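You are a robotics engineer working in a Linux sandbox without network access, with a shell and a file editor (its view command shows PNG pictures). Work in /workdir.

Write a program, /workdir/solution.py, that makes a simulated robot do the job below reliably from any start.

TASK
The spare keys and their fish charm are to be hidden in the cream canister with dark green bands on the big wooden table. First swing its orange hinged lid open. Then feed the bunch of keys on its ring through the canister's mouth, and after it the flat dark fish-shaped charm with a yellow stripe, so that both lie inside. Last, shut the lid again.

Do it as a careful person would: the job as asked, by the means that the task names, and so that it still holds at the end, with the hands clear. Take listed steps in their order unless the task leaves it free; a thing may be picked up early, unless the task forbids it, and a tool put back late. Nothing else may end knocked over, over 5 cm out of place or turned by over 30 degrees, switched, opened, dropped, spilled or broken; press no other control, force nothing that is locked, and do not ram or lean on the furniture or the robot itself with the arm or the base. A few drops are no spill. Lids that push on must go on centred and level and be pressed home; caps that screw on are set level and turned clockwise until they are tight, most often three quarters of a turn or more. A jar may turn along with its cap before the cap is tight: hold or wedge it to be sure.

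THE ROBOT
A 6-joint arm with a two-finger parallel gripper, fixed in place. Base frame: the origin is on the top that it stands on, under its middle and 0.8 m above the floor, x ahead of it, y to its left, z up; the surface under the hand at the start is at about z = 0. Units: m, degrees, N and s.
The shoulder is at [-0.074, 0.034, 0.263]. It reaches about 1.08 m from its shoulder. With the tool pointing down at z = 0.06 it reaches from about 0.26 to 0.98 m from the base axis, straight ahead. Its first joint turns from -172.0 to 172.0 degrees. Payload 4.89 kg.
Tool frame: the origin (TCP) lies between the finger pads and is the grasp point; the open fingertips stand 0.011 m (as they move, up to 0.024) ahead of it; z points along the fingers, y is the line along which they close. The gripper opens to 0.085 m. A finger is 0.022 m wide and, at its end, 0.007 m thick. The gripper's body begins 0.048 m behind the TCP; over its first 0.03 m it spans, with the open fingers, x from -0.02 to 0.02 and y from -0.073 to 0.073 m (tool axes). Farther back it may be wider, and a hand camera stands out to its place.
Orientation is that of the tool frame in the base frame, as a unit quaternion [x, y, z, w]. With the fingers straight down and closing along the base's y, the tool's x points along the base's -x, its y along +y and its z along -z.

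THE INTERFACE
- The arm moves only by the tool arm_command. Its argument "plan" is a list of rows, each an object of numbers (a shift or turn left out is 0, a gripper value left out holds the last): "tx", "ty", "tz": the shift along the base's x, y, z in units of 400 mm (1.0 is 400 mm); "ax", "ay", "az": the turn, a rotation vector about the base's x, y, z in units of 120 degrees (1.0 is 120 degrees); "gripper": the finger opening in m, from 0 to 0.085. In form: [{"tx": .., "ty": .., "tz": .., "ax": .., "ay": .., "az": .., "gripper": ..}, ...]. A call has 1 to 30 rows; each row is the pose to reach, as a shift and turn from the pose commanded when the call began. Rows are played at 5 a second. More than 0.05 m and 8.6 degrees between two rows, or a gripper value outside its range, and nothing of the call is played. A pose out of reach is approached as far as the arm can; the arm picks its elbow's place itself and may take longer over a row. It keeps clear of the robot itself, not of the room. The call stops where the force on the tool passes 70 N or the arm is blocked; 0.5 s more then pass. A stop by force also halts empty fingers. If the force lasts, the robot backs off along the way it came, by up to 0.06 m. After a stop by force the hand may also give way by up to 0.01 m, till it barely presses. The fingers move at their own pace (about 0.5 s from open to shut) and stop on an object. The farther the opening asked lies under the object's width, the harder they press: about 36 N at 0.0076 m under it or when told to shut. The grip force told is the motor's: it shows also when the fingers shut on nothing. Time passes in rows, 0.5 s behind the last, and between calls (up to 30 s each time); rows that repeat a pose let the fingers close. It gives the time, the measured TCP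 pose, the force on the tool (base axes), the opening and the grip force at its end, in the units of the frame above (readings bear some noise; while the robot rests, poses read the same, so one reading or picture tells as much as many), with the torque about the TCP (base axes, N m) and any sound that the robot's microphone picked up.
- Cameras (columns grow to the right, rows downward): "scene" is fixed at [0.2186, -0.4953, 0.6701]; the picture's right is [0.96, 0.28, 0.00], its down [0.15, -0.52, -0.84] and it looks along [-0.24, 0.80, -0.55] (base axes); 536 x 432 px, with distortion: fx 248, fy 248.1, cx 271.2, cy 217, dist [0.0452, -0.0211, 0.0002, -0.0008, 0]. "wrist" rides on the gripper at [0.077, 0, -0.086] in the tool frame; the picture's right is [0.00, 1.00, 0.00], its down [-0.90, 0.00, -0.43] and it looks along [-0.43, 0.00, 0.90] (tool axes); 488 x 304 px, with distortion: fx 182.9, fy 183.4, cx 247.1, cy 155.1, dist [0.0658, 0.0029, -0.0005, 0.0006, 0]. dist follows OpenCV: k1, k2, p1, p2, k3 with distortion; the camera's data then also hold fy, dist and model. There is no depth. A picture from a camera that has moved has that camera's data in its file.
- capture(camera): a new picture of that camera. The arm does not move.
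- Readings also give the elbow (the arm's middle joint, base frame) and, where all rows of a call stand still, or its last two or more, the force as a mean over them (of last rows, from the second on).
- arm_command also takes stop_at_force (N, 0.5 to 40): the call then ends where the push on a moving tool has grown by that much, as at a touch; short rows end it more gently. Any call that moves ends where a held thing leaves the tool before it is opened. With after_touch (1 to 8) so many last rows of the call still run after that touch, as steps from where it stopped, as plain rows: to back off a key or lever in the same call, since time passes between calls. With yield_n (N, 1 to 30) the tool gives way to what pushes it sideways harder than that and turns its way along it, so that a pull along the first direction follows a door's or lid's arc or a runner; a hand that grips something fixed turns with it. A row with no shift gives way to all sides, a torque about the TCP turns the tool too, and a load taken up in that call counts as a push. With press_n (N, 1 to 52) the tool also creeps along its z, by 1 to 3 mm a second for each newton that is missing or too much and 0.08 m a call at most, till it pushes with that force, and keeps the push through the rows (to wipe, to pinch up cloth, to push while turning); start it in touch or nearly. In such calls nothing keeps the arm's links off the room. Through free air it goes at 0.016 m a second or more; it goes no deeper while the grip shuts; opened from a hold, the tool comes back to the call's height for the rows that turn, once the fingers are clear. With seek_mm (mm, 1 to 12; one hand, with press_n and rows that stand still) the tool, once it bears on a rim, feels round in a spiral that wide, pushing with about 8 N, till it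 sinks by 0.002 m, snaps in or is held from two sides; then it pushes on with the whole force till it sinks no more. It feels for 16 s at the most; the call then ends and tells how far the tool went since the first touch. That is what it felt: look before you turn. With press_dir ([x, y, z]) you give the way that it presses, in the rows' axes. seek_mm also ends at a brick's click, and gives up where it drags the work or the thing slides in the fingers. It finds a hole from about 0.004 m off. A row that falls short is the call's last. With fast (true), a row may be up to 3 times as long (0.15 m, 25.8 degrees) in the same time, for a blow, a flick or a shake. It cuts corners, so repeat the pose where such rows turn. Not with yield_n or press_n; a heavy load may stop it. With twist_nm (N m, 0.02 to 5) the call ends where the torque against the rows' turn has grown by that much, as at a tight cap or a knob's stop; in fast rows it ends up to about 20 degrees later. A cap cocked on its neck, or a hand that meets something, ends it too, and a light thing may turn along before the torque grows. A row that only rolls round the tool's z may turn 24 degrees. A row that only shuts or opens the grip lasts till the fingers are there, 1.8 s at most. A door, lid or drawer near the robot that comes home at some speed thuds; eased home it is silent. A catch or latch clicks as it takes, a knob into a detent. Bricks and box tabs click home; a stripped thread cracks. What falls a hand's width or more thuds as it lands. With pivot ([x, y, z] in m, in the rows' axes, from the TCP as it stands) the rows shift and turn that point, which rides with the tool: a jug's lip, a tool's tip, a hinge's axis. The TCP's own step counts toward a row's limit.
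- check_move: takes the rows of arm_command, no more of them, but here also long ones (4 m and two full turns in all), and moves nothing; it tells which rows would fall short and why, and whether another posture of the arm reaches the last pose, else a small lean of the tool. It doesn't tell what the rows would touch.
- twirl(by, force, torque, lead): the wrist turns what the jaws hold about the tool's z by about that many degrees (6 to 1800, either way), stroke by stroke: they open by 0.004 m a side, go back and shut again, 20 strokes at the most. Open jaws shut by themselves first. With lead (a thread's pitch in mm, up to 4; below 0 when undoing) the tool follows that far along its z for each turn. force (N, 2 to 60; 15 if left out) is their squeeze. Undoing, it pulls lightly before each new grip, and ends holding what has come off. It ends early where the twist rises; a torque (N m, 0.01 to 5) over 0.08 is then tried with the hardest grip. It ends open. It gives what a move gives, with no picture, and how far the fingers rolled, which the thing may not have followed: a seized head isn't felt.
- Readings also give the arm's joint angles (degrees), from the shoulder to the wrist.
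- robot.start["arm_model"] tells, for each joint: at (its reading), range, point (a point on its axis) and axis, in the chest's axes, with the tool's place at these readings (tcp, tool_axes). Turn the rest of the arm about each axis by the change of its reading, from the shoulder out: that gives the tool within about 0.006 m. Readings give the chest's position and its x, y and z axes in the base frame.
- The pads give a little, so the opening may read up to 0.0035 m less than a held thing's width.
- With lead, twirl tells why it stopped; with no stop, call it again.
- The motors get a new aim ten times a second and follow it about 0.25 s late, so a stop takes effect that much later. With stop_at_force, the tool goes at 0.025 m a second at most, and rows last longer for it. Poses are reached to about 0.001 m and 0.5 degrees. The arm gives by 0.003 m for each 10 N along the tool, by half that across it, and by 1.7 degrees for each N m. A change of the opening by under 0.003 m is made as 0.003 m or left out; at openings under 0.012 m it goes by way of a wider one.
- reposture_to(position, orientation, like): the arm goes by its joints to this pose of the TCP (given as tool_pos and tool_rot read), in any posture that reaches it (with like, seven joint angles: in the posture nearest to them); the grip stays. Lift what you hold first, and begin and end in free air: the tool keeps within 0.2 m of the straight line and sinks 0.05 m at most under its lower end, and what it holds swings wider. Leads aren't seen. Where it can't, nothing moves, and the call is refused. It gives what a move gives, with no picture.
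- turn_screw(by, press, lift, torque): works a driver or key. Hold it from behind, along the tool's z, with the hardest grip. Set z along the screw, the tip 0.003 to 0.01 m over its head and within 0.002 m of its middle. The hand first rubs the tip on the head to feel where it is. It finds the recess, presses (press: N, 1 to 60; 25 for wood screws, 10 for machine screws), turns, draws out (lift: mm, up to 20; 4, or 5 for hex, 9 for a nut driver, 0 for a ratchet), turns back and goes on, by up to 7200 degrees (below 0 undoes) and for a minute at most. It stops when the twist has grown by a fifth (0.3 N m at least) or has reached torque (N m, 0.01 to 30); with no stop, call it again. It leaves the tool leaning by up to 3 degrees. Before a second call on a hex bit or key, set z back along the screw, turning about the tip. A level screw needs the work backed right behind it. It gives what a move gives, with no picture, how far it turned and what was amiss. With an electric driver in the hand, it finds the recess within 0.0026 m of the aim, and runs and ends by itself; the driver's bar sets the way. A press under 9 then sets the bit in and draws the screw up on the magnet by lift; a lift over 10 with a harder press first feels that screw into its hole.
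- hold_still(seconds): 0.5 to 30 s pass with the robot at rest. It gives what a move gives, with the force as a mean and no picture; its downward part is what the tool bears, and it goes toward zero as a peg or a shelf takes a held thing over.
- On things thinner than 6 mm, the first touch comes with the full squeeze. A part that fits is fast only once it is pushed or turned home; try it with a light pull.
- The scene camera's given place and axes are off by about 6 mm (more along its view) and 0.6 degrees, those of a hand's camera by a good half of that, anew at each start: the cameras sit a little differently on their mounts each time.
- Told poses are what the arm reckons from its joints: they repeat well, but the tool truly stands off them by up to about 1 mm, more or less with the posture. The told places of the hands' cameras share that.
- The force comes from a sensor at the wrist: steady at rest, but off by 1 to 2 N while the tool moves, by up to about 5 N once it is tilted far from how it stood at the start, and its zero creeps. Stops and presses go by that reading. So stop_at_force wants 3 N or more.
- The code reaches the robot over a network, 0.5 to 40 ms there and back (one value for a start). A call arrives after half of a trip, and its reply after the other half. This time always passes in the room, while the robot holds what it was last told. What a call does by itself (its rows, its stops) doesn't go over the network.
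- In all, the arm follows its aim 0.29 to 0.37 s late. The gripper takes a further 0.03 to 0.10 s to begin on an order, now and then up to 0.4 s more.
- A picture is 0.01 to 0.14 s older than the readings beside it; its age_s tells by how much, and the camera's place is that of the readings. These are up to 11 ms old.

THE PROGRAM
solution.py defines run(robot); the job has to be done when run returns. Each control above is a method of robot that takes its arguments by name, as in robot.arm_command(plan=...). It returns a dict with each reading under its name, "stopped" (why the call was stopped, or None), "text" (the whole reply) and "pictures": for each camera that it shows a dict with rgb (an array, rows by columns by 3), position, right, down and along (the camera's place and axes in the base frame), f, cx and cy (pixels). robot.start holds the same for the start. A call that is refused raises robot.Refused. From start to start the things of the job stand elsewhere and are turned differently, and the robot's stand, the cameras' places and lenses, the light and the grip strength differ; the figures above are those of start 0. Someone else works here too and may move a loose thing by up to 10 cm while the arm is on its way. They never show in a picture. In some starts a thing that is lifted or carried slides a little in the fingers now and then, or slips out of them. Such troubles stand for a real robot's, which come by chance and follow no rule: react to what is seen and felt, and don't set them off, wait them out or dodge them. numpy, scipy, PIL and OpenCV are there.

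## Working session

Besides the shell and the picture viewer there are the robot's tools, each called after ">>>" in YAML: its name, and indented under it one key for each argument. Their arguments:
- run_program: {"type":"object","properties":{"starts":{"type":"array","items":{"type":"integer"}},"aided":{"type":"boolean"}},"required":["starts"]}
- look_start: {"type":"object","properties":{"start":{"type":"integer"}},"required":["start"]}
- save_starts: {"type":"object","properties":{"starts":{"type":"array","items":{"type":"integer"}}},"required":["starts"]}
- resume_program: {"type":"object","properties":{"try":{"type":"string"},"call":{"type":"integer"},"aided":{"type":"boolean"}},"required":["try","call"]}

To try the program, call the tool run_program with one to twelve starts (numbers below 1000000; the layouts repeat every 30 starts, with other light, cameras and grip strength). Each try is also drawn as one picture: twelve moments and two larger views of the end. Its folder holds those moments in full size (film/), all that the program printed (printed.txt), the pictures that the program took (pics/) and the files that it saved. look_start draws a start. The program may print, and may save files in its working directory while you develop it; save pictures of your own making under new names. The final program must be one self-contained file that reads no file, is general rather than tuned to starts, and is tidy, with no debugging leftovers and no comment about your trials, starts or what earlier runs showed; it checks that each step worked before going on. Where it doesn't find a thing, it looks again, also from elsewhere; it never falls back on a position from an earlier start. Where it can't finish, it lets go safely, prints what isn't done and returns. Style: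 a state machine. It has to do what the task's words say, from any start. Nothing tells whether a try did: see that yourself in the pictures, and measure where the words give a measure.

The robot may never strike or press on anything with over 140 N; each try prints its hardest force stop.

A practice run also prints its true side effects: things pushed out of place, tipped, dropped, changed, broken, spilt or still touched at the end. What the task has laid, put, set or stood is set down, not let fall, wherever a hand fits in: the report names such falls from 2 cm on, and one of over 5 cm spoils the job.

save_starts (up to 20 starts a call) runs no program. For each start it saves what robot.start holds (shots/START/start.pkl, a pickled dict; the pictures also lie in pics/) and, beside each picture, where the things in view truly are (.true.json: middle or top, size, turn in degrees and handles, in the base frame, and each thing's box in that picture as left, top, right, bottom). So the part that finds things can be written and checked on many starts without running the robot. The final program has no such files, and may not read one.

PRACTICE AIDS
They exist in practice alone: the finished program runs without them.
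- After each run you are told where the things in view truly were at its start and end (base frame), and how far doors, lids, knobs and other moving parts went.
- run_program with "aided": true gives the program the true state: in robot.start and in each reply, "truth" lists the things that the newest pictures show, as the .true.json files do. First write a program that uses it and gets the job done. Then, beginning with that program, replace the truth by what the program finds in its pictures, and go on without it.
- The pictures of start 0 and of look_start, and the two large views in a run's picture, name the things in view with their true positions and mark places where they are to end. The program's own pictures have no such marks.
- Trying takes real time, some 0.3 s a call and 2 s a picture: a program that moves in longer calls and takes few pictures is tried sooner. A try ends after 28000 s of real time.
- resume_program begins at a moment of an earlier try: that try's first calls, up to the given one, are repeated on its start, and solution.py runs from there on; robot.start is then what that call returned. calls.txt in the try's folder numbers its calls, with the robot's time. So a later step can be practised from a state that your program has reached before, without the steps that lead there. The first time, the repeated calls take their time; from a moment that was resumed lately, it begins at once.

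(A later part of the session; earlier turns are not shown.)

```bash
cd /workdir; cat src/20_kin.py src/30_plan.py
```

```text
# -------------------------------------------------------------------------- the arm's postures

SWING, REACH, HEIGHT, PITCH, LEAN, ROLL = range(6)


class Linkage:
    """Kinematics of the arm, elbow up.

    A posture is (first joint, reach and height of the wrist in the arm's plane, outward pitch and
    sideways lean of the tool, last joint). Straight lines between postures stay within reach.
    """

    def __init__(self, start):
        model = start["arm_model"]
        chest = np.array(start["chest position"])
        hub, shoulder, _, elbow, wrist, knee, _ = np.array(model["point"]) + chest
        side, tool_z = np.array(model["axis"][1]), np.array(model["tool_axes"][2])
        to_tcp = np.array(model["tcp"]) + chest - knee

        def in_plane(v):
            return np.linalg.norm(v - (v @ side) * side)

        self.hub = hub
        self.upper_arm, self.forearm = in_plane(elbow - shoulder), in_plane(wrist - elbow)
        self.upper_side, self.fore_side, self.tool_side = [(p - hub) @ side for p in (shoulder, elbow, knee)]
        self.tool_length = to_tcp @ tool_z
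        self.wrist_length = np.linalg.norm(to_tcp - self.tool_length * tool_z)
        self.swing_limit, self.roll_limit = [(model["range"][j][1] - 4) * DEG for j in (0, 6)]

    def _axes(self, postures):
        out, side = heading(postures[..., SWING]), heading(postures[..., SWING] + np.pi / 2)
        pitch, lean = postures[..., PITCH, None], postures[..., LEAN, None]
        link = out * np.cos(pitch) + UP * np.sin(pitch)
        tool_z = (out * np.sin(pitch) - UP * np.cos(pitch)) * np.cos(lean) + side * np.sin(lean)
        wrist = self.hub + postures[..., REACH, None] * out + postures[..., HEIGHT, None] * UP
        return out, side, link, tool_z, wrist

    def poses(self, postures):
        _, side, link, tool_z, wrist = self._axes(postures)
        roll = postures[..., ROLL, None]
        tool_x = -link * np.cos(roll) - np.cross(tool_z, link) * np.sin(roll)
        tcp = wrist + self.tool_side * side + self.wrist_length * link + self.tool_length * tool_z
        poses = np.zeros(postures.shape[:-1] + (4, 4))
        poses[..., :3, :] = np.stack([tool_x, np.cross(tool_z, tool_x), tool_z, tcp], -1)
        poses[..., 3, 3] = 1
        return poses

    def postures(self, poses):
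        tool_x, tool_z = poses[..., :3, 0], poses[..., :3, 2]
        neck = poses[..., :3, 3] - self.tool_length * tool_z - self.hub
        radius = np.maximum(np.hypot(neck[..., 0], neck[..., 1]), self.tool_side)
        swing = np.arctan2(neck[..., 1], neck[..., 0]) - np.arcsin(self.tool_side / radius)
        out, side = heading(swing), heading(swing + np.pi / 2)
        link = unit(np.cross(tool_z, side))
        wrist = neck - self.wrist_length * link
        return np.stack([swing, (wrist * out).sum(-1), wrist[..., 2],
                         np.arctan2(link[..., 2], (link * out).sum(-1)),
                         np.arcsin(np.clip((tool_z * side).sum(-1), -1, 1)),
                         np.arctan2((np.cross(tool_x, link) * tool_z).sum(-1), -(tool_x * link).sum(-1))], -1)

    def allows(self, postures, spare=0.006):
        span = np.hypot(postures[..., REACH], postures[..., HEIGHT])
        return ((span < self.upper_arm + self.forearm - spare) & (postures[..., REACH] > 0.135 + spare)
                & (np.abs(postures[..., SWING]) < self.swing_limit)
                & (np.abs(postures[..., ROLL]) < self.roll_limit - 6 * spare)
                & (np.abs(postures[..., LEAN]) < 65 * DEG)
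                & (postures[..., PITCH] > -60 * DEG) & (postures[..., PITCH] < 80 * DEG))

    def balls(self, postures):
        """Middles (..., n, 3) and radii (n) of balls that cover the arm from its elbow to the flange."""
        out, side, link, tool_z, wrist = self._axes(postures)
        span = np.hypot(postures[..., REACH], postures[..., HEIGHT])
        bend = (self.upper_arm ** 2 + span ** 2 - self.forearm ** 2) / (2 * self.upper_arm * span)
        rise = (np.arctan2(postures[..., HEIGHT], postures[..., REACH]) + np.arccos(np.clip(bend, -1, 1)))[..., None]
        elbow = self.hub + self.upper_arm * (out * np.cos(rise) + UP * np.sin(rise))
        knee = wrist + self.tool_side * side
        neck = knee + self.wrist_length * link
        rods = [(elbow + self.fore_side * side, elbow + self.upper_side * side, 4, 0.07),
                (elbow + self.fore_side * side, wrist + self.fore_side * side, 12, 0.064),
                (wrist - 0.015 * side, knee, 6, 0.056),
                (knee - 0.02 * link, neck, 5, 0.054),
                (neck - 0.02 * tool_z, neck + 0.06 * tool_z, 4, 0.046)]
        middles = np.concatenate([np.linspace(a, b, count, axis=-2) for a, b, count, _ in rods], -2)
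        return middles, np.concatenate([np.full(count, radius) for _, _, count, radius in rods])


# ------------------------------------------------------------------------------------ planning

CLUTTER_HEIGHT = 0.15       # the hand travels above whatever else stands near the job
MAST_AT, MAST_RADIUS = (-0.097, -0.160), 0.025      # the pole on the robot's own stand
MARGIN = 0.010              # room kept between the robot and the canister
HOVER = 0.05                # how far above a grasp the hand stops to look
TAB_OPENING = 0.04
PUSH_RADIUS = 0.088         # where the fingertips push the lid, from its hinge
PAD_END = np.array(list(itertools.product(np.linspace(-1, 1, 12) * FINGER_HALF_WIDTH, [0], np.linspace(-0.012, 0, 7))))


@dataclass(frozen=True, eq=False)
class Grasp:
    grip: Grip
    tilt: float
    pose: np.ndarray
    cost: float


class Planner:
    """Chooses tool poses that the arm reaches without meeting the canister, the mast or the fixed camera."""

    def __init__(self, start):
        self.linkage = Linkage(start)
        self.scene_camera = np.array(start["pictures"]["scene"]["position"])

    def room(self, postures, can, opening, held=None, lid_angles=None, free_tips=0.0):
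        """Least distance to an obstacle in each posture; the front `free_tips` may touch the lid."""
        poses = self.linkage.poses(postures)
        middles, radii = self.linkage.balls(postures)
        room = (np.minimum(np.linalg.norm(middles - self.scene_camera, axis=-1) - 0.05,
                           np.linalg.norm(middles[..., :2] - MAST_AT, axis=-1) - MAST_RADIUS) - radii).min(-1)
        if can is None:
            return room
        local = hand_points(round(opening, 3))
        local = local if held is None else np.concatenate([local, held])
        points = apply(poses, local)
        angles = None if lid_angles is None else lid_angles[:, None]
        behind_tips = local[:, 2] <= tip_length(opening) - free_tips if free_tips else slice(None)
        return np.minimum.reduce([
            room, can.body_distance(points).min(-1), can.lid_distance(points[:, behind_tips], angles).min(-1),
            (np.minimum(can.body_distance(middles), can.lid_distance(middles, angles)) - radii).min(-1)])

    def room_along(self, poses, can, opening, **options):
        """Least room on the way through these poses; negative if the arm cannot follow it."""
        postures = self.linkage.postures(poses)
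        if not self.linkage.allows(postures).all() or np.abs(np.diff(postures[:, ROLL])).max(initial=0) > np.pi:
            return -1.0
        return self.room(postures, can, opening, **options).min()

    def lowest(self, postures, held=None):
        local = hand_points(WIDE)[::5]
        local = np.concatenate([local, tip_corners(0.0)] + ([] if held is None else [held]))
        return apply(self.linkage.poses(postures), local)[..., 2].min(-1)

    def raised(self, posture, floor, held):
        """The posture straight above this one with the hand over `floor`, pitched out if need be."""
        pose = self.linkage.poses(posture)
        for pitch in np.arange(0, 50, 4) * DEG:
            axes = turn(heading(posture[SWING] - np.pi / 2), pitch) @ pose[:3, :3]
            lifted = self.linkage.postures(frame(pose[:3, 3], axes))
            lifted[ROLL] = posture[ROLL]
            lifted[HEIGHT] += max(0.0, floor - self.lowest(lifted, held))
            if self.linkage.allows(lifted, spare=0.002):
                return lifted
        return None

    def between(self, stops, step):
        """Postures along the straight legs through these stops, close enough for one row each."""
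        path = [stops[0]]
        for a, b in zip(stops[:-1], stops[1:]):
            tcp = self.linkage.poses(np.linspace(a, b, 25))[:, :3, 3]
            length = 24 * np.linalg.norm(np.diff(tcp, axis=0), axis=1).max()
            change = np.abs(b - a)
            spin = np.hypot(change[SWING], change[PITCH]) + change[LEAN] + change[ROLL]
            count = int(np.ceil(max(length / step, spin / min(8 * DEG, step / 0.17))))
            path.extend(np.linspace(a, b, count + 1)[1:])

    def route(self, start, goal, can, opening, held=None, step=0.04):
        """Poses from `start` to `goal`: up over the clutter and the canister, across and down."""
        first, last = self.linkage.postures(start), self.linkage.postures(goal)
        if not self.linkage.allows(last, spare=0.002):
            return None
        ends = self.room(np.array([first, last]), can, opening, held).min()

        def ways():
            if np.linalg.norm(goal[:2, 3] - start[:2, 3]) < 0.04 and np.abs(last - first)[PITCH:].max() < 30 * DEG:
                yield [first, last]
            for floor in np.arange(CLUTTER_HEIGHT, 0.32, 0.03):
                yield [first, self.raised(first, floor, held), self.raised(last, floor, held), last]
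            dice = np.random.default_rng(0)
            for _ in range(150):
                floor = dice.uniform(0.2, 0.3)
                leave, arrive = [end + dice.normal(size=6) * [0.06, 0.03, 0, 0.15, 0.15, 0] * dice.integers(2)
                                 for end in (first, last)]
                yield [first, leave + 0.02 * np.eye(6)[HEIGHT], self.raised(leave, floor, held),
                       self.raised(arrive, floor, held), arrive + 0.02 * np.eye(6)[HEIGHT], last]

        for need in (min(2 * MARGIN, ends - 0.002), min(MARGIN / 2, ends - 0.002)):
            for stops in itertools.islice(ways(), None if need <= MARGIN / 2 else 8):
                if any(stop is None for stop in stops):
                    continue
                samples = self.between(stops, 0.012)
                if (self.linkage.allows(samples, spare=0.0).all()
                        and self.lowest(samples, held).min() > self.lowest(samples[[0, -1]], held).min() - 0.01
                        and all(self.room(samples[k::4], can, opening, held).min(initial=1) > need for k in range(4))):
                    return self.linkage.poses(self.between(stops, step))
        return None

    def grasp(self, thing, can, grip, tilt, least_room=MARGIN / 2):
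        """This pinch with the fingertips on the table, or None if there is no room for it."""
        axes = pointing_down(thing.yaw + grip.yaw, tilt)
        pad = (PAD_END + [0, 0, tip_length(grip.width)]) @ axes.T
        bottom = pad[:, 2].min()
        tcp = apply(thing.pose, np.array([[grip.x, grip.y, 0]]))[0] - pad[pad[:, 2] < bottom + 0.005].mean(0)
        pose = frame([tcp[0], tcp[1], -bottom], axes)
        if apply(pose, HAND_BODY)[:, 2].min() < MARGIN:
            return None
        room = self.room_along(line(shifted(pose, HOVER * UP), shifted(pose, -0.001 * UP), 0.018), can, grip.opening)
        if room < least_room:
            return None
        posture = self.linkage.postures(pose)
        tight = max(0.0, 1 - room / (2.5 * MARGIN))
        stretched = not self.linkage.allows(posture, spare=0.02)
        hanging = (thing.pose[:3, 3] - pose[:3, 3]) @ axes[:, 2] - tip_length(grip.width)
        return Grasp(grip, tilt, pose, grip.cost + (tilt / (25 * DEG)) ** 2 + 8 * tight ** 2 - 60 * hanging
                     + 0.5 * stretched + 0.05 * abs(posture[ROLL]))

    def best_grasp(self, thing, can, misses):
        """The easiest way to pinch a lying thing, or None; grips that have missed count for less."""
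        choices = [(grip.cost + 0.4 * misses[grip] + (tilt / 25) ** 2, grip, tilt)
                   for grip, tilt in itertools.product(thing.shape.grips, range(-60, 61, 3))]
        best, least = None, np.inf
        for bound, grip, tilt in sorted(choices, key=lambda choice: choice[0]):
            if bound - 0.6 > least:
                break
            grasp = self.grasp(thing, can, grip, tilt * DEG)
            if grasp and grasp.cost + 0.4 * misses[grip] < least:
                best, least = grasp, grasp.cost + 0.4 * misses[grip]
        return best

    def view(self, spot, height, can, now, points=None, roll=None, held=None):
        """A tool pose that puts the camera about `height` over `spot`, with `points` in its sight."""
        roll = self.linkage.postures(now)[ROLL] if roll is None else roll
        inward = unit((self.linkage.hub - spot) * [1, 1, 0])
        poses, costs = [], []
        for back, lower in itertools.product((0, 0.05, 0.1, 0.17, 0.25), (0, 0.04)):
            eye = spot + (height - lower) * UP + back * inward
            aim = turn(np.cross(inward, UP), -np.arctan2(back, height - lower))
            for yaw, tilt in itertools.product(np.arange(0, 360, 15), (0, 7, 14, 21)):
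                axes = aim @ pointing_down(yaw * DEG, tilt * DEG)
                poses.append(frame(eye - axes @ CAMERA_AT, axes))
                costs.append(12 * back + 15 * lower + abs(tilt - 11) / 25)
        poses = np.array(poses)
        postures = self.linkage.postures(poses)
        costs = np.array(costs) + 0.4 * np.abs(postures[:, ROLL] - roll)
        points = spot[None] if points is None else points
        costs += 12 * (1 - np.array([in_sight(pose, points, can) for pose in poses]))
        for k in np.argsort(costs):
            if (self.linkage.allows(postures[k]) and self.lowest(postures[k], held) > min(height - 0.13, CLUTTER_HEIGHT)
                    and self.room(postures[k][None], can, WIDE, held)[0] > 1.5 * MARGIN):
                return poses[k]
        raise Setback("no place to look from")

    def lookout(self, bearing):
        """A high pose near the robot's own base, looking outward along `bearing`."""
        postures = np.array([[bearing - 11 * DEG, reach, 0.325, 14 * DEG, 0, 0] for reach in np.arange(0.29, 0.5, 0.02)])
        return self.linkage.poses(postures[np.argmax(self.room(postures, None, WIDE) > 2.5 * MARGIN)])

    def lid_lift(self, can, end):
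        """The poses that pinch the lid's tab by its sides and swing it to `end`: (way in, swing, way out)."""
        angles = np.linspace(can.angle, end, 21)
        choices = itertools.product(range(-30, 31, 10), (0, 4, -4, 8, -8, 16, -16, 24, -24), (1, -1))
        for offset, lean, side in sorted(choices, key=lambda c: (c[0] / 20) ** 2 + (c[1] / 3) ** 2 - 0.35 * c[2]):
            pitch = max(angles.mean() + offset * DEG, 0.0)
            axes = pointing_down(np.pi * (side > 0), side * pitch, lean * DEG)
            depth = 0.007 * np.cos(2 * min(pitch, 45 * DEG)) + 0.01 * abs(np.sin(lean * DEG))
            on_tab = np.array([HINGE_BACK + LID_RADIUS + 0.003, 0, LID_THICKNESS / 2 - depth])
            on_tip = [side * FINGER_HALF_WIDTH * min(2 - pitch / (45 * DEG), 1), 0, tip_length(TAB_WIDTH)]
            hold = frame(on_tab - axes @ on_tip, axes)
            clear = shifted(hold, -0.045 * axes[:, 2])
            swing = np.array([can.lid_frame(angle) @ hold for angle in angles])
            before, after = can.lid_frame() @ clear, can.lid_frame(end) @ clear
            if self.room_along(np.concatenate([[before], swing, [after]]), can, TAB_OPENING, free_tips=0.04,
                               lid_angles=np.r_[can.angle, angles, end]) > 0.001:
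                return before, swing, after
        raise Setback("the lid's tab is out of reach")

    def lid_push(self, can, end):
        """Poses that take the shut fingertips along the lid's arc and so push it to `end`."""
        side = np.sign(can.angle - end)
        angles = np.linspace(can.angle + side * (24 if side < 0 else 17) * DEG, end, 30)
        lids = [can.lid_frame(angle) for angle in angles]
        lid_angles = np.minimum(angles, can.angle) if side > 0 else np.maximum(angles, can.angle)
        across = np.cross(UP, unit((can.foot - self.linkage.hub) * [1, 1, 0]))
        best = None
        for skew, outward, trail in itertools.product((0, 180, 15, 165, -15, -165), (0, 8, 16, 24, 32), (0, 12)):
            axes = (turn(across, -outward * DEG) @ turn(lids[0][:3, 1], -side * trail * DEG)
                    @ pointing_down(can.yaw + skew * DEG))
            corners = tip_corners(0.0) @ axes.T
            middle = corners.mean(0)
            poses = []
            for lid in lids:
                gap = ((middle - corners) @ (side * lid[:3, 2])).max()
                touch = [PUSH_RADIUS, 0, LID_THICKNESS + gap if side > 0 else -gap]
                poses.append(frame(apply(lid, np.array([touch]))[0] - middle, axes))
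            path = np.array([shifted(poses[0], 0.05 * UP)] + poses)
            room = self.room_along(path, can, 0.0, free_tips=0.055, lid_angles=np.r_[can.angle, lid_angles])
            cost = (outward / 16) ** 2 + abs(np.sin(skew * DEG)) + 0.2 * (trail == 0) + 0.3 * (skew > 90)
            if room > 0.002 and (best is None or cost < best[0]):
                best = cost, path
        if best is None:
            raise Setback("the lid is out of reach")
        return best[1]

    def feeding(self, can, held, opening, like=None):
        """Poses (over the mouth, as deep as the hand fits) that take the held points into the canister."""
        across = np.cross(UP, unit((can.foot - self.linkage.hub) * [1, 1, 0]))
        choices = [] if like is None else [(-2.0, like[:3, :3])]
        choices += [(0.0, turn(across, -outward * DEG) @ pointing_down(can.yaw + skew * DEG, tilt * DEG))
                    for skew, tilt, outward in itertools.product(range(-120, 121, 20), range(-40, 41, 10), (0, 10))]
        entering = np.concatenate([held, tip_corners(opening), tip_corners(opening) - [0, 0, 0.012]])
        options = []
        for cost, axes in choices:
            middle, radius = cv2.minEnclosingCircle((entering @ axes.T)[:, :2].astype(np.float32) * 1000)
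            over = frame([can.x - middle[0] / 1000, can.y - middle[1] / 1000,
                          RIM_HEIGHT + 0.035 - (entering @ axes[2]).min()], axes)
            posture = self.linkage.postures(over)
            if radius / 1000 < MOUTH_RADIUS - 0.002 and self.linkage.allows(posture):
                options.append((cost + 0.15 * radius + 2 * slant(over) + 0.1 * abs(posture[ROLL]), over))
        best = None
        depths = np.arange(0, 0.1, 0.004)
        for cost, over in sorted(options, key=lambda option: option[0]):
            if best is not None and cost + 30 * 0.085 > best[0]:
                break
            postures = self.linkage.postures(np.array([shifted(over, -depth * UP) for depth in depths]))
            room = self.room(postures, can, opening)
            fits = np.argmin(np.r_[(room > 0.004) & self.linkage.allows(postures), False])
            deep = shifted(over, -depths[max(fits - 1, 0)] * UP)
            height = apply(deep, held)[:, 2].mean()
            cost += 30 * height + 2 * max(0.0, 1 - room[0] / 0.025)
            if height < RIM_HEIGHT - 0.015 and (best is None or cost < best[0]):
                best = cost, over, deep
        if best is None:
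            raise Setback("the hand does not fit over the mouth")
        return best[1:]


def in_sight(pose, points, can):
    """The share of the points that the hand's camera sees, clear of the fingers and the canister."""
    eye = apply(pose, CAMERA_AT[None])[0]
    x, y, z = ((points - eye) @ pose[:3, :3]).T
    depth, down = -0.43 * x + 0.903 * z, -0.903 * x - 0.43 * z
    seen = (np.abs(y) < 1.1 * depth) & (down > -0.72 * depth) & (down < 0.11 * depth)
    if can is not None and points[:, 2].max() < RIM_HEIGHT / 2:
        rays = np.linspace(points, eye, 30)
        seen &= can.distance(rays[2:]).min(0) > 0.006
    return seen.mean()
```

```bash
cd /workdir; cat src/60_arm.py src/70_job.py
```

```text
# ------------------------------------------------------------------------------------- the arm

SHIFT_UNIT, TURN_UNIT, ROWS_PER_CALL = 0.4, 120 * DEG, 20
TOUCH_FORCE = 4.0


class Arm:
    """The robot's controls in terms of tool poses."""

    def __init__(self, robot):
        self.robot = robot
        self.note(robot.start)
        self.aim = self.pose

    def note(self, reply):
        self.pose = frame(reply["tool_pos"], Rotation.from_quat(reply["tool_rot"]).as_matrix())
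        self.opening = reply["opening"]
        return reply

    def row(self, pose):
        shift = (pose[:3, 3] - self.aim[:3, 3]) / SHIFT_UNIT
        twist = Rotation.from_matrix(pose[:3, :3] @ self.aim[:3, :3].T).as_rotvec() / TURN_UNIT
        return dict(zip(("tx", "ty", "tz", "ax", "ay", "az"), map(float, (*shift, *twist))))

    def command(self, rows, **options):
        try:
            return self.note(self.robot.arm_command(plan=rows, **options))["stopped"]
        except self.robot.Refused as refusal:
            raise Setback(f"a move was refused: {refusal}") from None

    def follow(self, poses, opening=None, touch=None):
        """Go through the poses. With `touch` (N), stop at a touch and tell whether there was one."""
        fingers = {} if opening is None else {"gripper": float(opening)}
        options = {} if touch is None else {"stop_at_force": touch}
        for part in np.array_split(poses, -(-len(poses) // ROWS_PER_CALL)):
            stopped = self.command([{**self.row(pose), **fingers} for pose in part], **options)
            miss = np.linalg.norm(self.pose[:3, 3] - part[-1, :3, 3])
            self.aim = self.pose if stopped or miss > 0.002 else part[-1]
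            if stopped and touch:
                return True
            if stopped:
                raise Setback(f"a move was stopped: {stopped}")
            if miss > 0.008:
                raise Setback("the arm fell short of its aim")
        return False

    def go(self, goal, step=0.02, **options):
        return self.follow(line(self.aim, goal, step), **options)

    def rise(self, height):
        self.go(shifted(self.aim, height * UP))

    def set_fingers(self, opening):
        self.command([{"gripper": float(opening)}] * 2)

    def photograph(self):
        reply = self.robot.capture(camera="wrist")
        return Picture(reply["pictures"]["wrist"], self.pose, self.opening)


# ------------------------------------------------------------------------------------- the job

class State(Enum):
    FIND_CANISTER = auto()
    MEASURE_CANISTER = auto()
    CHECK_CANISTER = auto()
    FIND_THING = auto()
    LIFT_LID = auto()
    PUSH_LID_OPEN = auto()
    PICK = auto()
    SET_ASIDE = auto()
    FEED = auto()
    CHECK_INSIDE = auto()
    SHUT_LID = auto()
    DONE = auto()


MOST_VISITS = 14            # of any one state
AWKWARD = 2.4               # the cost from which a grasp is worth making room for
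TAB_SWING, SHUT_ENOUGH = 60 * DEG, 5 * DEG
RELEASE = 0.009             # how much the fingers open to let go
SURVEY = [(-0.2, 0), (0.16, 0), (-0.36, 0), (0, -0.16), (0, 0.16), (-0.22, -0.18), (-0.22, 0.18), (0.25, -0.12),
          (0.25, 0.12)]     # places to look at, (beyond, to the left of) the canister as the robot sees it


@dataclass(frozen=True, eq=False)
class Held:
    thing: Lying            # as it lay when it was pinched
    pose: np.ndarray        # of the tool at that moment
    width: float

    @property
    def points(self):
        return apply(np.linalg.inv(self.pose) @ self.thing.pose, self.thing.shape.outline)

    def slid(self, shift):
        return replace(self, thing=replace(self.thing, x=self.thing.x + shift[0], y=self.thing.y + shift[1]))


class Job:
    """Each state does one step and notes what came of it; `decide` picks the next from these notes."""

    def __init__(self, robot):
        self.arm = Arm(robot)
        self.planner = Planner(robot.start)
        shots = robot.start["pictures"]
        self.start_pictures = [Picture(shots["wrist"], self.arm.pose, self.arm.opening), Picture(shots["scene"])]
        self.pictures = []          # taken since anything was last moved
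        self.mount_error = np.zeros(3)
        self.bearings = []          # along which the canister is still to be looked for
        self.survey = itertools.cycle(SURVEY)
        self.can = None
        self.measured = False
        self.can_checked = True
        self.lid_pressed = False
        self.floor = None           # how the canister's floor looked when the last thing had arrived
        self.waiting = [KEYS, FISH]
        self.target = None
        self.lying = {}
        self.lost_at = {}
        self.held = None
        self.let_go = False         # something may have arrived in the canister
        self.snags = 0              # how often the held thing has caught on the rim
        self.bad_spots = []
        self.misses = Counter()
        self.times_set_aside = Counter()
        self.visits = Counter()
        self.setbacks_in_a_row = Counter()

    def run(self):
        state = State.FIND_CANISTER
        while state is not State.DONE and self.visits[state] < MOST_VISITS:
            self.visits[state] += 1
            try:
                getattr(self, state.name.lower())()
                self.setbacks_in_a_row[state] = 0
            except Setback as setback:
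                self.setbacks_in_a_row[state] += 1
                print(f"{state.name}: {setback}")
            state = self.decide()
        self.finish(state)

    def decide(self):
        if self.can is None:
            return State.FIND_CANISTER
        if not self.measured:
            return State.MEASURE_CANISTER
        if not self.can_checked:
            return State.CHECK_CANISTER
        lid_open, lid_shut = self.can.angle > OPEN_ENOUGH, self.can.angle < SHUT_ENOUGH
        if self.held is not None:
            feedable = lid_open and self.held.thing.shape is self.waiting[0] and self.snags < 3
            return State.FEED if feedable else State.SET_ASIDE
        if self.let_go and lid_open:
            return State.CHECK_INSIDE
        if not self.waiting:
            return State.DONE if lid_shut and self.lid_pressed else State.SHUT_LID
        if lid_shut:
            for self.target in self.waiting:
                if self.target not in self.lying:
                    return State.FIND_THING
                if self.gains_by_shut_lid(AWKWARD):
                    return State.PICK
        if not lid_open:
            return State.LIFT_LID if self.can.angle < 35 * DEG else State.PUSH_LID_OPEN
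        self.target = self.waiting[0]
        if self.target not in self.lying:
            return State.FIND_THING
        return State.SHUT_LID if self.gains_by_shut_lid(np.inf) else State.PICK

    def gains_by_shut_lid(self, limit):
        """Whether the open lid makes the target's grasp cost `limit` or more, and the shut lid does not."""
        def cost(angle):
            grasp = self.planner.best_grasp(self.lying[self.target], replace(self.can, angle=angle), self.misses)
            return grasp.cost if grasp else np.inf

        when_open = cost(max(self.can.angle, WIDE_OPEN))
        return when_open >= limit and self.times_set_aside[self.target] < 3 and cost(0.0) < when_open - 1.5

    # ---- moving and looking

    @property
    def load(self):
        return None if self.held is None else self.held.points

    def travel(self, goal, opening=None):
        width = self.arm.opening if opening is None else opening
        with self.carrying():
            route = self.planner.route(self.arm.aim, goal, self.can, width, self.load, 0.025 if self.held else 0.04)
            if route is None:
                raise Setback("no free way to the next place")
            self.arm.follow(np.concatenate([route[1:], [goal, goal]]), opening)

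    def move_over(self, spot, height, points=None, roll=None):
        self.travel(self.planner.view(spot, height, self.can, self.arm.pose, points, roll, self.load))

    def photograph(self):
        picture = self.arm.photograph().correct(self.mount_error)
        if self.held is None:
            self.pictures.append(picture)
        return picture

    def look(self):
        """A new picture, and the canister as it shows there, if it does. It must still be in its place."""
        picture = self.photograph()
        seen = follow_canister(picture, self.can)
        if np.linalg.norm(seen.foot - self.can.foot) > 0.008 if seen else canister_is_missing(picture, self.can):
            self.can, self.can_checked = seen or self.can, False
            raise Setback("the canister is not where it was")
        return picture, seen

    def bearing(self, point):
        x, y = point[:2] - self.planner.linkage.hub[:2]
        return np.arctan2(y, x)

    def table_views(self, first=None):
        """The pictures at hand, then new ones: of the spot `first` and of the next places round the canister."""
        yield from self.pictures[::-1]
        outward = heading(self.bearing(self.can.foot))
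        spots = (self.can.foot + beyond * outward + aside * np.cross(UP, outward)
                 for beyond, aside in itertools.islice(self.survey, 3))
        for spot in itertools.chain([] if first is None else [first], spots):
            self.move_over(spot, 0.32, spot + circle(0.12, count=8))
            yield self.look()[0]

    # ---- the canister

    def find_canister(self):
        here = self.bearing(self.arm.pose[:3, 3])
        self.bearings += [self.bearing(can.foot) for can in map(spot_canister, self.start_pictures) if can]
        self.start_pictures = []
        self.bearings = self.bearings or sorted(np.arange(-105, 126, 33) * DEG, key=lambda way: abs(way - here))
        self.travel(self.planner.lookout(self.bearings.pop(0)), WIDE)
        self.can = spot_canister(self.photograph())

    def measure_canister(self):
        """Look at the shut lid from two opposite sides, which also shows how the camera sits."""
        top = self.can.foot + LID_TOP * UP
        roll = np.copysign(np.pi / 2, self.planner.linkage.postures(self.arm.pose)[ROLL])
        found = None
        try:
            pair = []
            for side in (1, -1):
                self.move_over(top, 0.18, top + circle(0.06, count=12), side * roll)
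                pair.append(self.photograph())
            found = measure_shut_canister(pair, self.can)
        finally:
            self.can, self.mount_error = found or (None, self.mount_error)
        if found is None:
            raise Setback("the two views do not show one canister")
        self.measured = True
        for picture in self.pictures:
            picture.correct(self.mount_error)

    def check_canister(self):
        """See from above where the canister stands and how far its lid is open."""
        doubt = self.setbacks_in_a_row[State.CHECK_CANISTER]
        top = self.can.foot + RIM_HEIGHT * UP
        points = np.concatenate([top + circle(0.055, count=8), apply(self.can.lid_frame(), LID_POINTS[::12])])
        height = (0.18 if self.can.angle < 20 * DEG else 0.24) + 0.05 * min(doubt, 2)
        self.move_over(top + 0.04 * (doubt > 1) * heading(2.0 * doubt), height, points, np.sin(doubt) if doubt else None)
        seen = survey_canister(self.photograph(), self.can)
        if seen is None:
            raise Setback("the canister does not show clearly")
        self.can, self.can_checked = seen, True

    def lift_lid(self):
        """Pinch the tab and swing the lid up until the fingertips fit under it."""
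        self.travel(self.planner.lid_lift(self.can, TAB_SWING)[0], TAB_OPENING)
        picture, seen = self.look()
        if seen:
            self.can = snap([picture], replace(seen, angle=self.can.angle), (3, 0))[0]
        before, swing, _ = self.planner.lid_lift(self.can, TAB_SWING)
        if np.abs(before - self.arm.aim)[:3, :3].max() > 0.1:
            self.travel(before)
        self.can_checked = self.lid_pressed = False
        self.arm.go(before)
        try:
            self.arm.go(swing[0], 0.005, touch=TOUCH_FORCE)
            if np.linalg.norm(self.arm.pose[:3, 3] - swing[0, :3, 3]) > 0.003:
                raise Setback("a finger met the lid")
            self.arm.set_fingers(TAB_WIDTH - 0.003)
            if abs(self.arm.opening - TAB_WIDTH) > 0.002:
                raise Setback("the fingers missed the tab")
            self.arm.follow(swing[1:])
            self.can = replace(self.can, angle=TAB_SWING)
            self.can_checked = abs(self.arm.opening - TAB_WIDTH) < 0.002
        finally:
            self.arm.set_fingers(TAB_OPENING)
            self.arm.go(shifted(self.arm.pose, -0.045 * self.arm.pose[:3, 2]))

    def begin_push(self, end):
        """Bring the shut fingertips next to the lid; gives the rest of the way that pushes it to `end`."""
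        path = self.planner.lid_push(self.can, end)
        self.travel(path[0], 0.0)
        self.look()
        self.can_checked = False
        try:
            if self.arm.go(path[1], 0.005, touch=TOUCH_FORCE):
                raise Setback("the fingers came down on the lid")
            self.look()
        except Setback:
            self.arm.go(path[0])
            raise
        self.can = replace(self.can, angle=end)
        return path[2:]

    def push_lid_open(self):
        path = self.begin_push(WIDE_OPEN)
        try:
            self.arm.follow(path, touch=6.0)
        finally:
            self.arm.go(shifted(self.arm.pose, 0.03 * heading(self.can.yaw) + 0.01 * UP))

    def shut_lid(self):
        """Push the lid over from behind, then press it down until it bears on the rim."""
        path = self.begin_push(6 * DEG)
        try:
            if not self.arm.follow(path, touch=8.0):
                touched = self.arm.go(shifted(self.arm.pose, -0.016 * UP), 0.001, touch=5.0)
                gap = apply(self.arm.pose, tip_corners(0.0))[:, 2].min() - LID_TOP
                self.lid_pressed = touched and abs(gap) < 0.004
        finally:
            self.arm.rise(0.03)

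    # ---- the keys and the fish

    def faces(self):
        """The faces that the target may show: it can only have turned over by falling."""
        return (0, 1) if self.target in self.lost_at else (0,)

    def find_thing(self):
        for picture in self.table_views(self.lost_at.get(self.target)):
            thing = find(self.target, picture, self.can, self.can.foot, 0.52, self.faces(), 0.5)
            if thing:
                self.lying[self.target] = thing
                return
        self.pictures.clear()
        raise Setback(f"the {self.target.name} cannot be found")

    def locate(self):
        """The target as a new picture shows it, near where it was last seen."""
        picture = self.look()[0]
        last = self.lying.pop(self.target)
        thing = find(self.target, picture, self.can, last.pose[:3, 3], 0.13, self.faces(), 0.6)
        if thing is None:
            self.pictures.clear()
            self.lost_at[self.target] = last.pose[:3, 3] * [1, 1, 0]
            raise Setback(f"the {self.target.name} is not where it was")
        self.lying[self.target] = thing
        return thing

    def pick(self):
        thing = self.lying[self.target]
        spot = thing.pose[:3, 3]
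        grasp = self.planner.best_grasp(thing, self.can, self.misses)
        roll = self.planner.linkage.postures(grasp.pose)[ROLL] if grasp else None
        self.move_over(spot, 0.22, spot + circle(0.05, count=8), roll)
        thing = self.locate()
        grasp = self.planner.best_grasp(thing, self.can, self.misses)
        if grasp is None:
            raise Setback(f"there is no room to take the {self.target.name}")
        self.travel(shifted(grasp.pose, HOVER * UP), grasp.grip.opening)
        seen = self.locate()
        grasp = self.planner.grasp(seen, self.can, grasp.grip, grasp.tilt, MARGIN / 4)
        if grasp is None or np.hypot(seen.x - thing.x, seen.y - thing.y) > 0.012 or abs(wrap(seen.yaw - thing.yaw)) > 15 * DEG:
            raise Setback(f"the {self.target.name} has moved")
        self.pinch(seen, grasp)

    def pinch(self, thing, grasp):
        """Feel for the table with the open fingers, shut them just above it and lift."""
        grip = grasp.grip
        growth = (tip_length(grip.width) - tip_length(grip.opening)) * np.cos(grasp.tilt)
        on_table = shifted(grasp.pose, -growth * UP)
        self.arm.go(shifted(on_table, 0.035 * UP))
        try:
            touched = (self.arm.go(shifted(on_table, 0.009 * UP), 0.004, touch=TOUCH_FORCE)
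                       or self.arm.go(shifted(on_table, -0.005 * UP), 0.001, touch=TOUCH_FORCE))
            high = self.arm.pose[2, 3] - on_table[2, 3]
            if not touched or high > 0.0028:
                raise Setback("the fingers did not come down on the table")
            self.arm.go(shifted(grasp.pose, (high + 0.0006) * UP))
            self.arm.set_fingers(0.0)
            if not grip.width - 0.004 < self.arm.opening < grip.opening - 0.002:
                raise Setback(f"the fingers missed the {thing.shape.name}")
        except Setback:
            self.misses[grip] += 1
            self.pictures.clear()
            self.arm.go(shifted(self.arm.pose, 0.002 * UP), opening=grip.opening)
            self.arm.rise(HOVER)
            raise
        self.held, self.snags = Held(thing, self.arm.pose, self.arm.opening), 0
        del self.lying[thing.shape]
        with self.carrying():
            self.arm.go(shifted(self.arm.pose, HOVER * UP), 0.01)

    @contextmanager
    def carrying(self):
        """Notice it when the held thing leaves the fingers."""
        try:
            yield
        finally:
            if self.held is not None and self.arm.opening < 0.004:
                shape, self.held = self.held.thing.shape, None
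                self.lost_at[shape] = self.arm.pose[:3, 3] * [1, 1, 0]
                self.pictures.clear()
                if np.linalg.norm(self.lost_at[shape] - self.can.foot) < 0.1 and self.arm.pose[2, 3] > RIM_HEIGHT / 2:
                    self.let_go, self.can_checked = shape is self.waiting[0], False
                raise Setback(f"the {shape.name} slipped out of the fingers")

    def set_aside(self):
        """Lay the held thing on bare table where the open lid will not be in the way."""
        thing, pose = self.free_place()
        self.travel(shifted(pose, HOVER * UP))
        with self.carrying():
            touched = (self.arm.go(shifted(pose, 0.007 * UP), 0.005, touch=TOUCH_FORCE)
                       or self.arm.go(shifted(pose, -0.006 * UP), 0.001, touch=TOUCH_FORCE))
            if not touched or self.arm.pose[2, 3] > pose[2, 3] + 0.015:
                self.bad_spots.append(thing.pose[:3, 3])
                self.arm.go(shifted(pose, HOVER * UP))
                raise Setback("the table is not free there")
        self.lying[thing.shape] = thing
        self.times_set_aside[thing.shape] += 1
        self.release()
        self.arm.rise(HOVER)

    def release(self):
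        width, self.held = self.held.width, None
        self.pictures.clear()
        self.arm.set_fingers(min(width + RELEASE, WIDE))

    def free_place(self):
        """How the held thing could lie nearby and be easy to take, and the tool's pose to lay it so."""
        held = self.held
        lay = held.thing.pose[:3, 3]
        open_can = replace(self.can, angle=WIDE_OPEN)
        outward = heading(self.bearing(self.can.foot))
        for picture in self.table_views():
            spots = [spot for spot in bare_table(picture, self.can, 0.06)
                     if np.linalg.norm(spot - self.can.foot) > 0.15
                     and all(np.linalg.norm(spot - bad) > 0.06 for bad in self.bad_spots)]
            for spot in sorted(spots, key=lambda spot: np.linalg.norm(spot - lay) + 0.5 * spot @ outward)[:24:3]:
                thing = replace(held.thing, x=spot[0], y=spot[1])
                pose = shifted(held.pose, thing.pose[:3, 3] - lay)
                if self.planner.room_along(line(shifted(pose, HOVER * UP), pose, 0.02), self.can, held.width + RELEASE) > 2 * MARGIN:
                    grasp = self.planner.best_grasp(thing, open_can, self.misses)
                    if grasp and grasp.cost < AWKWARD / 2:
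                        return thing, pose
        raise Setback("there is no free place on the table")

    def feed(self):
        """Take the held thing through the mouth as deep as the hand fits, and let go of it there."""
        held = self.held
        opening = held.width + RELEASE
        over, _ = self.planner.feeding(self.can, held.points, opening)
        self.travel(over)
        picture, seen = self.look()
        self.can = replace(self.can, x=seen.x, y=seen.y) if seen else self.can
        slide = mark_shift(held.thing, picture, picture.tool @ np.linalg.inv(held.pose), 0.035)
        along = unit(held.pose[:3, 0] * [1, 1, 0])
        held = held.slid(along * ((0.0 if slide is None else slide @ along) + (0, 0.007, -0.007)[self.snags]))
        self.snags += 1
        over, deep = self.planner.feeding(self.can, held.points, opening, over)
        self.travel(over)
        with self.carrying():
            try:
                self.arm.go(deep, 0.004, touch=3.0)
                if apply(self.arm.pose, held.points)[:, 2].mean() > RIM_HEIGHT - 0.012:
                    raise Setback(f"the {held.thing.shape.name} caught on the rim")
                self.look()
            except Setback:
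                self.arm.go(over, 0.01)
                raise
        self.lost_at[held.thing.shape] = self.can.foot
        self.let_go = True
        self.release()
        self.arm.go(over)

    def check_inside(self):
        self.move_over(self.can.foot + RIM_HEIGHT * UP, 0.17)
        picture, seen = self.look()
        floor = canister_floor(picture, seen or self.can)
        self.let_go = False
        if not has_arrived(self.waiting[0], floor, self.floor):
            raise Setback(f"the {self.waiting[0].name} did not arrive")
        self.floor = floor
        self.waiting.pop(0)

    def finish(self, state):
        """Leave the hand empty and clear, and tell what is not done."""
        with suppress(Setback):
            if self.held is not None:
                self.travel(shifted(self.held.pose, HOVER * UP))
                self.arm.go(self.held.pose, 0.004, touch=TOUCH_FORCE)
                self.release()
        with suppress(Setback):
            self.arm.rise(0.03)
        if state is not State.DONE:
            left = [f"the {shape.name} into the canister" for shape in self.waiting]
            print(f"Gave up at {state.name}. Not done: {', '.join(left + ['the lid shut over them'])}.")


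def run(robot):
    Job(robot).run()
```

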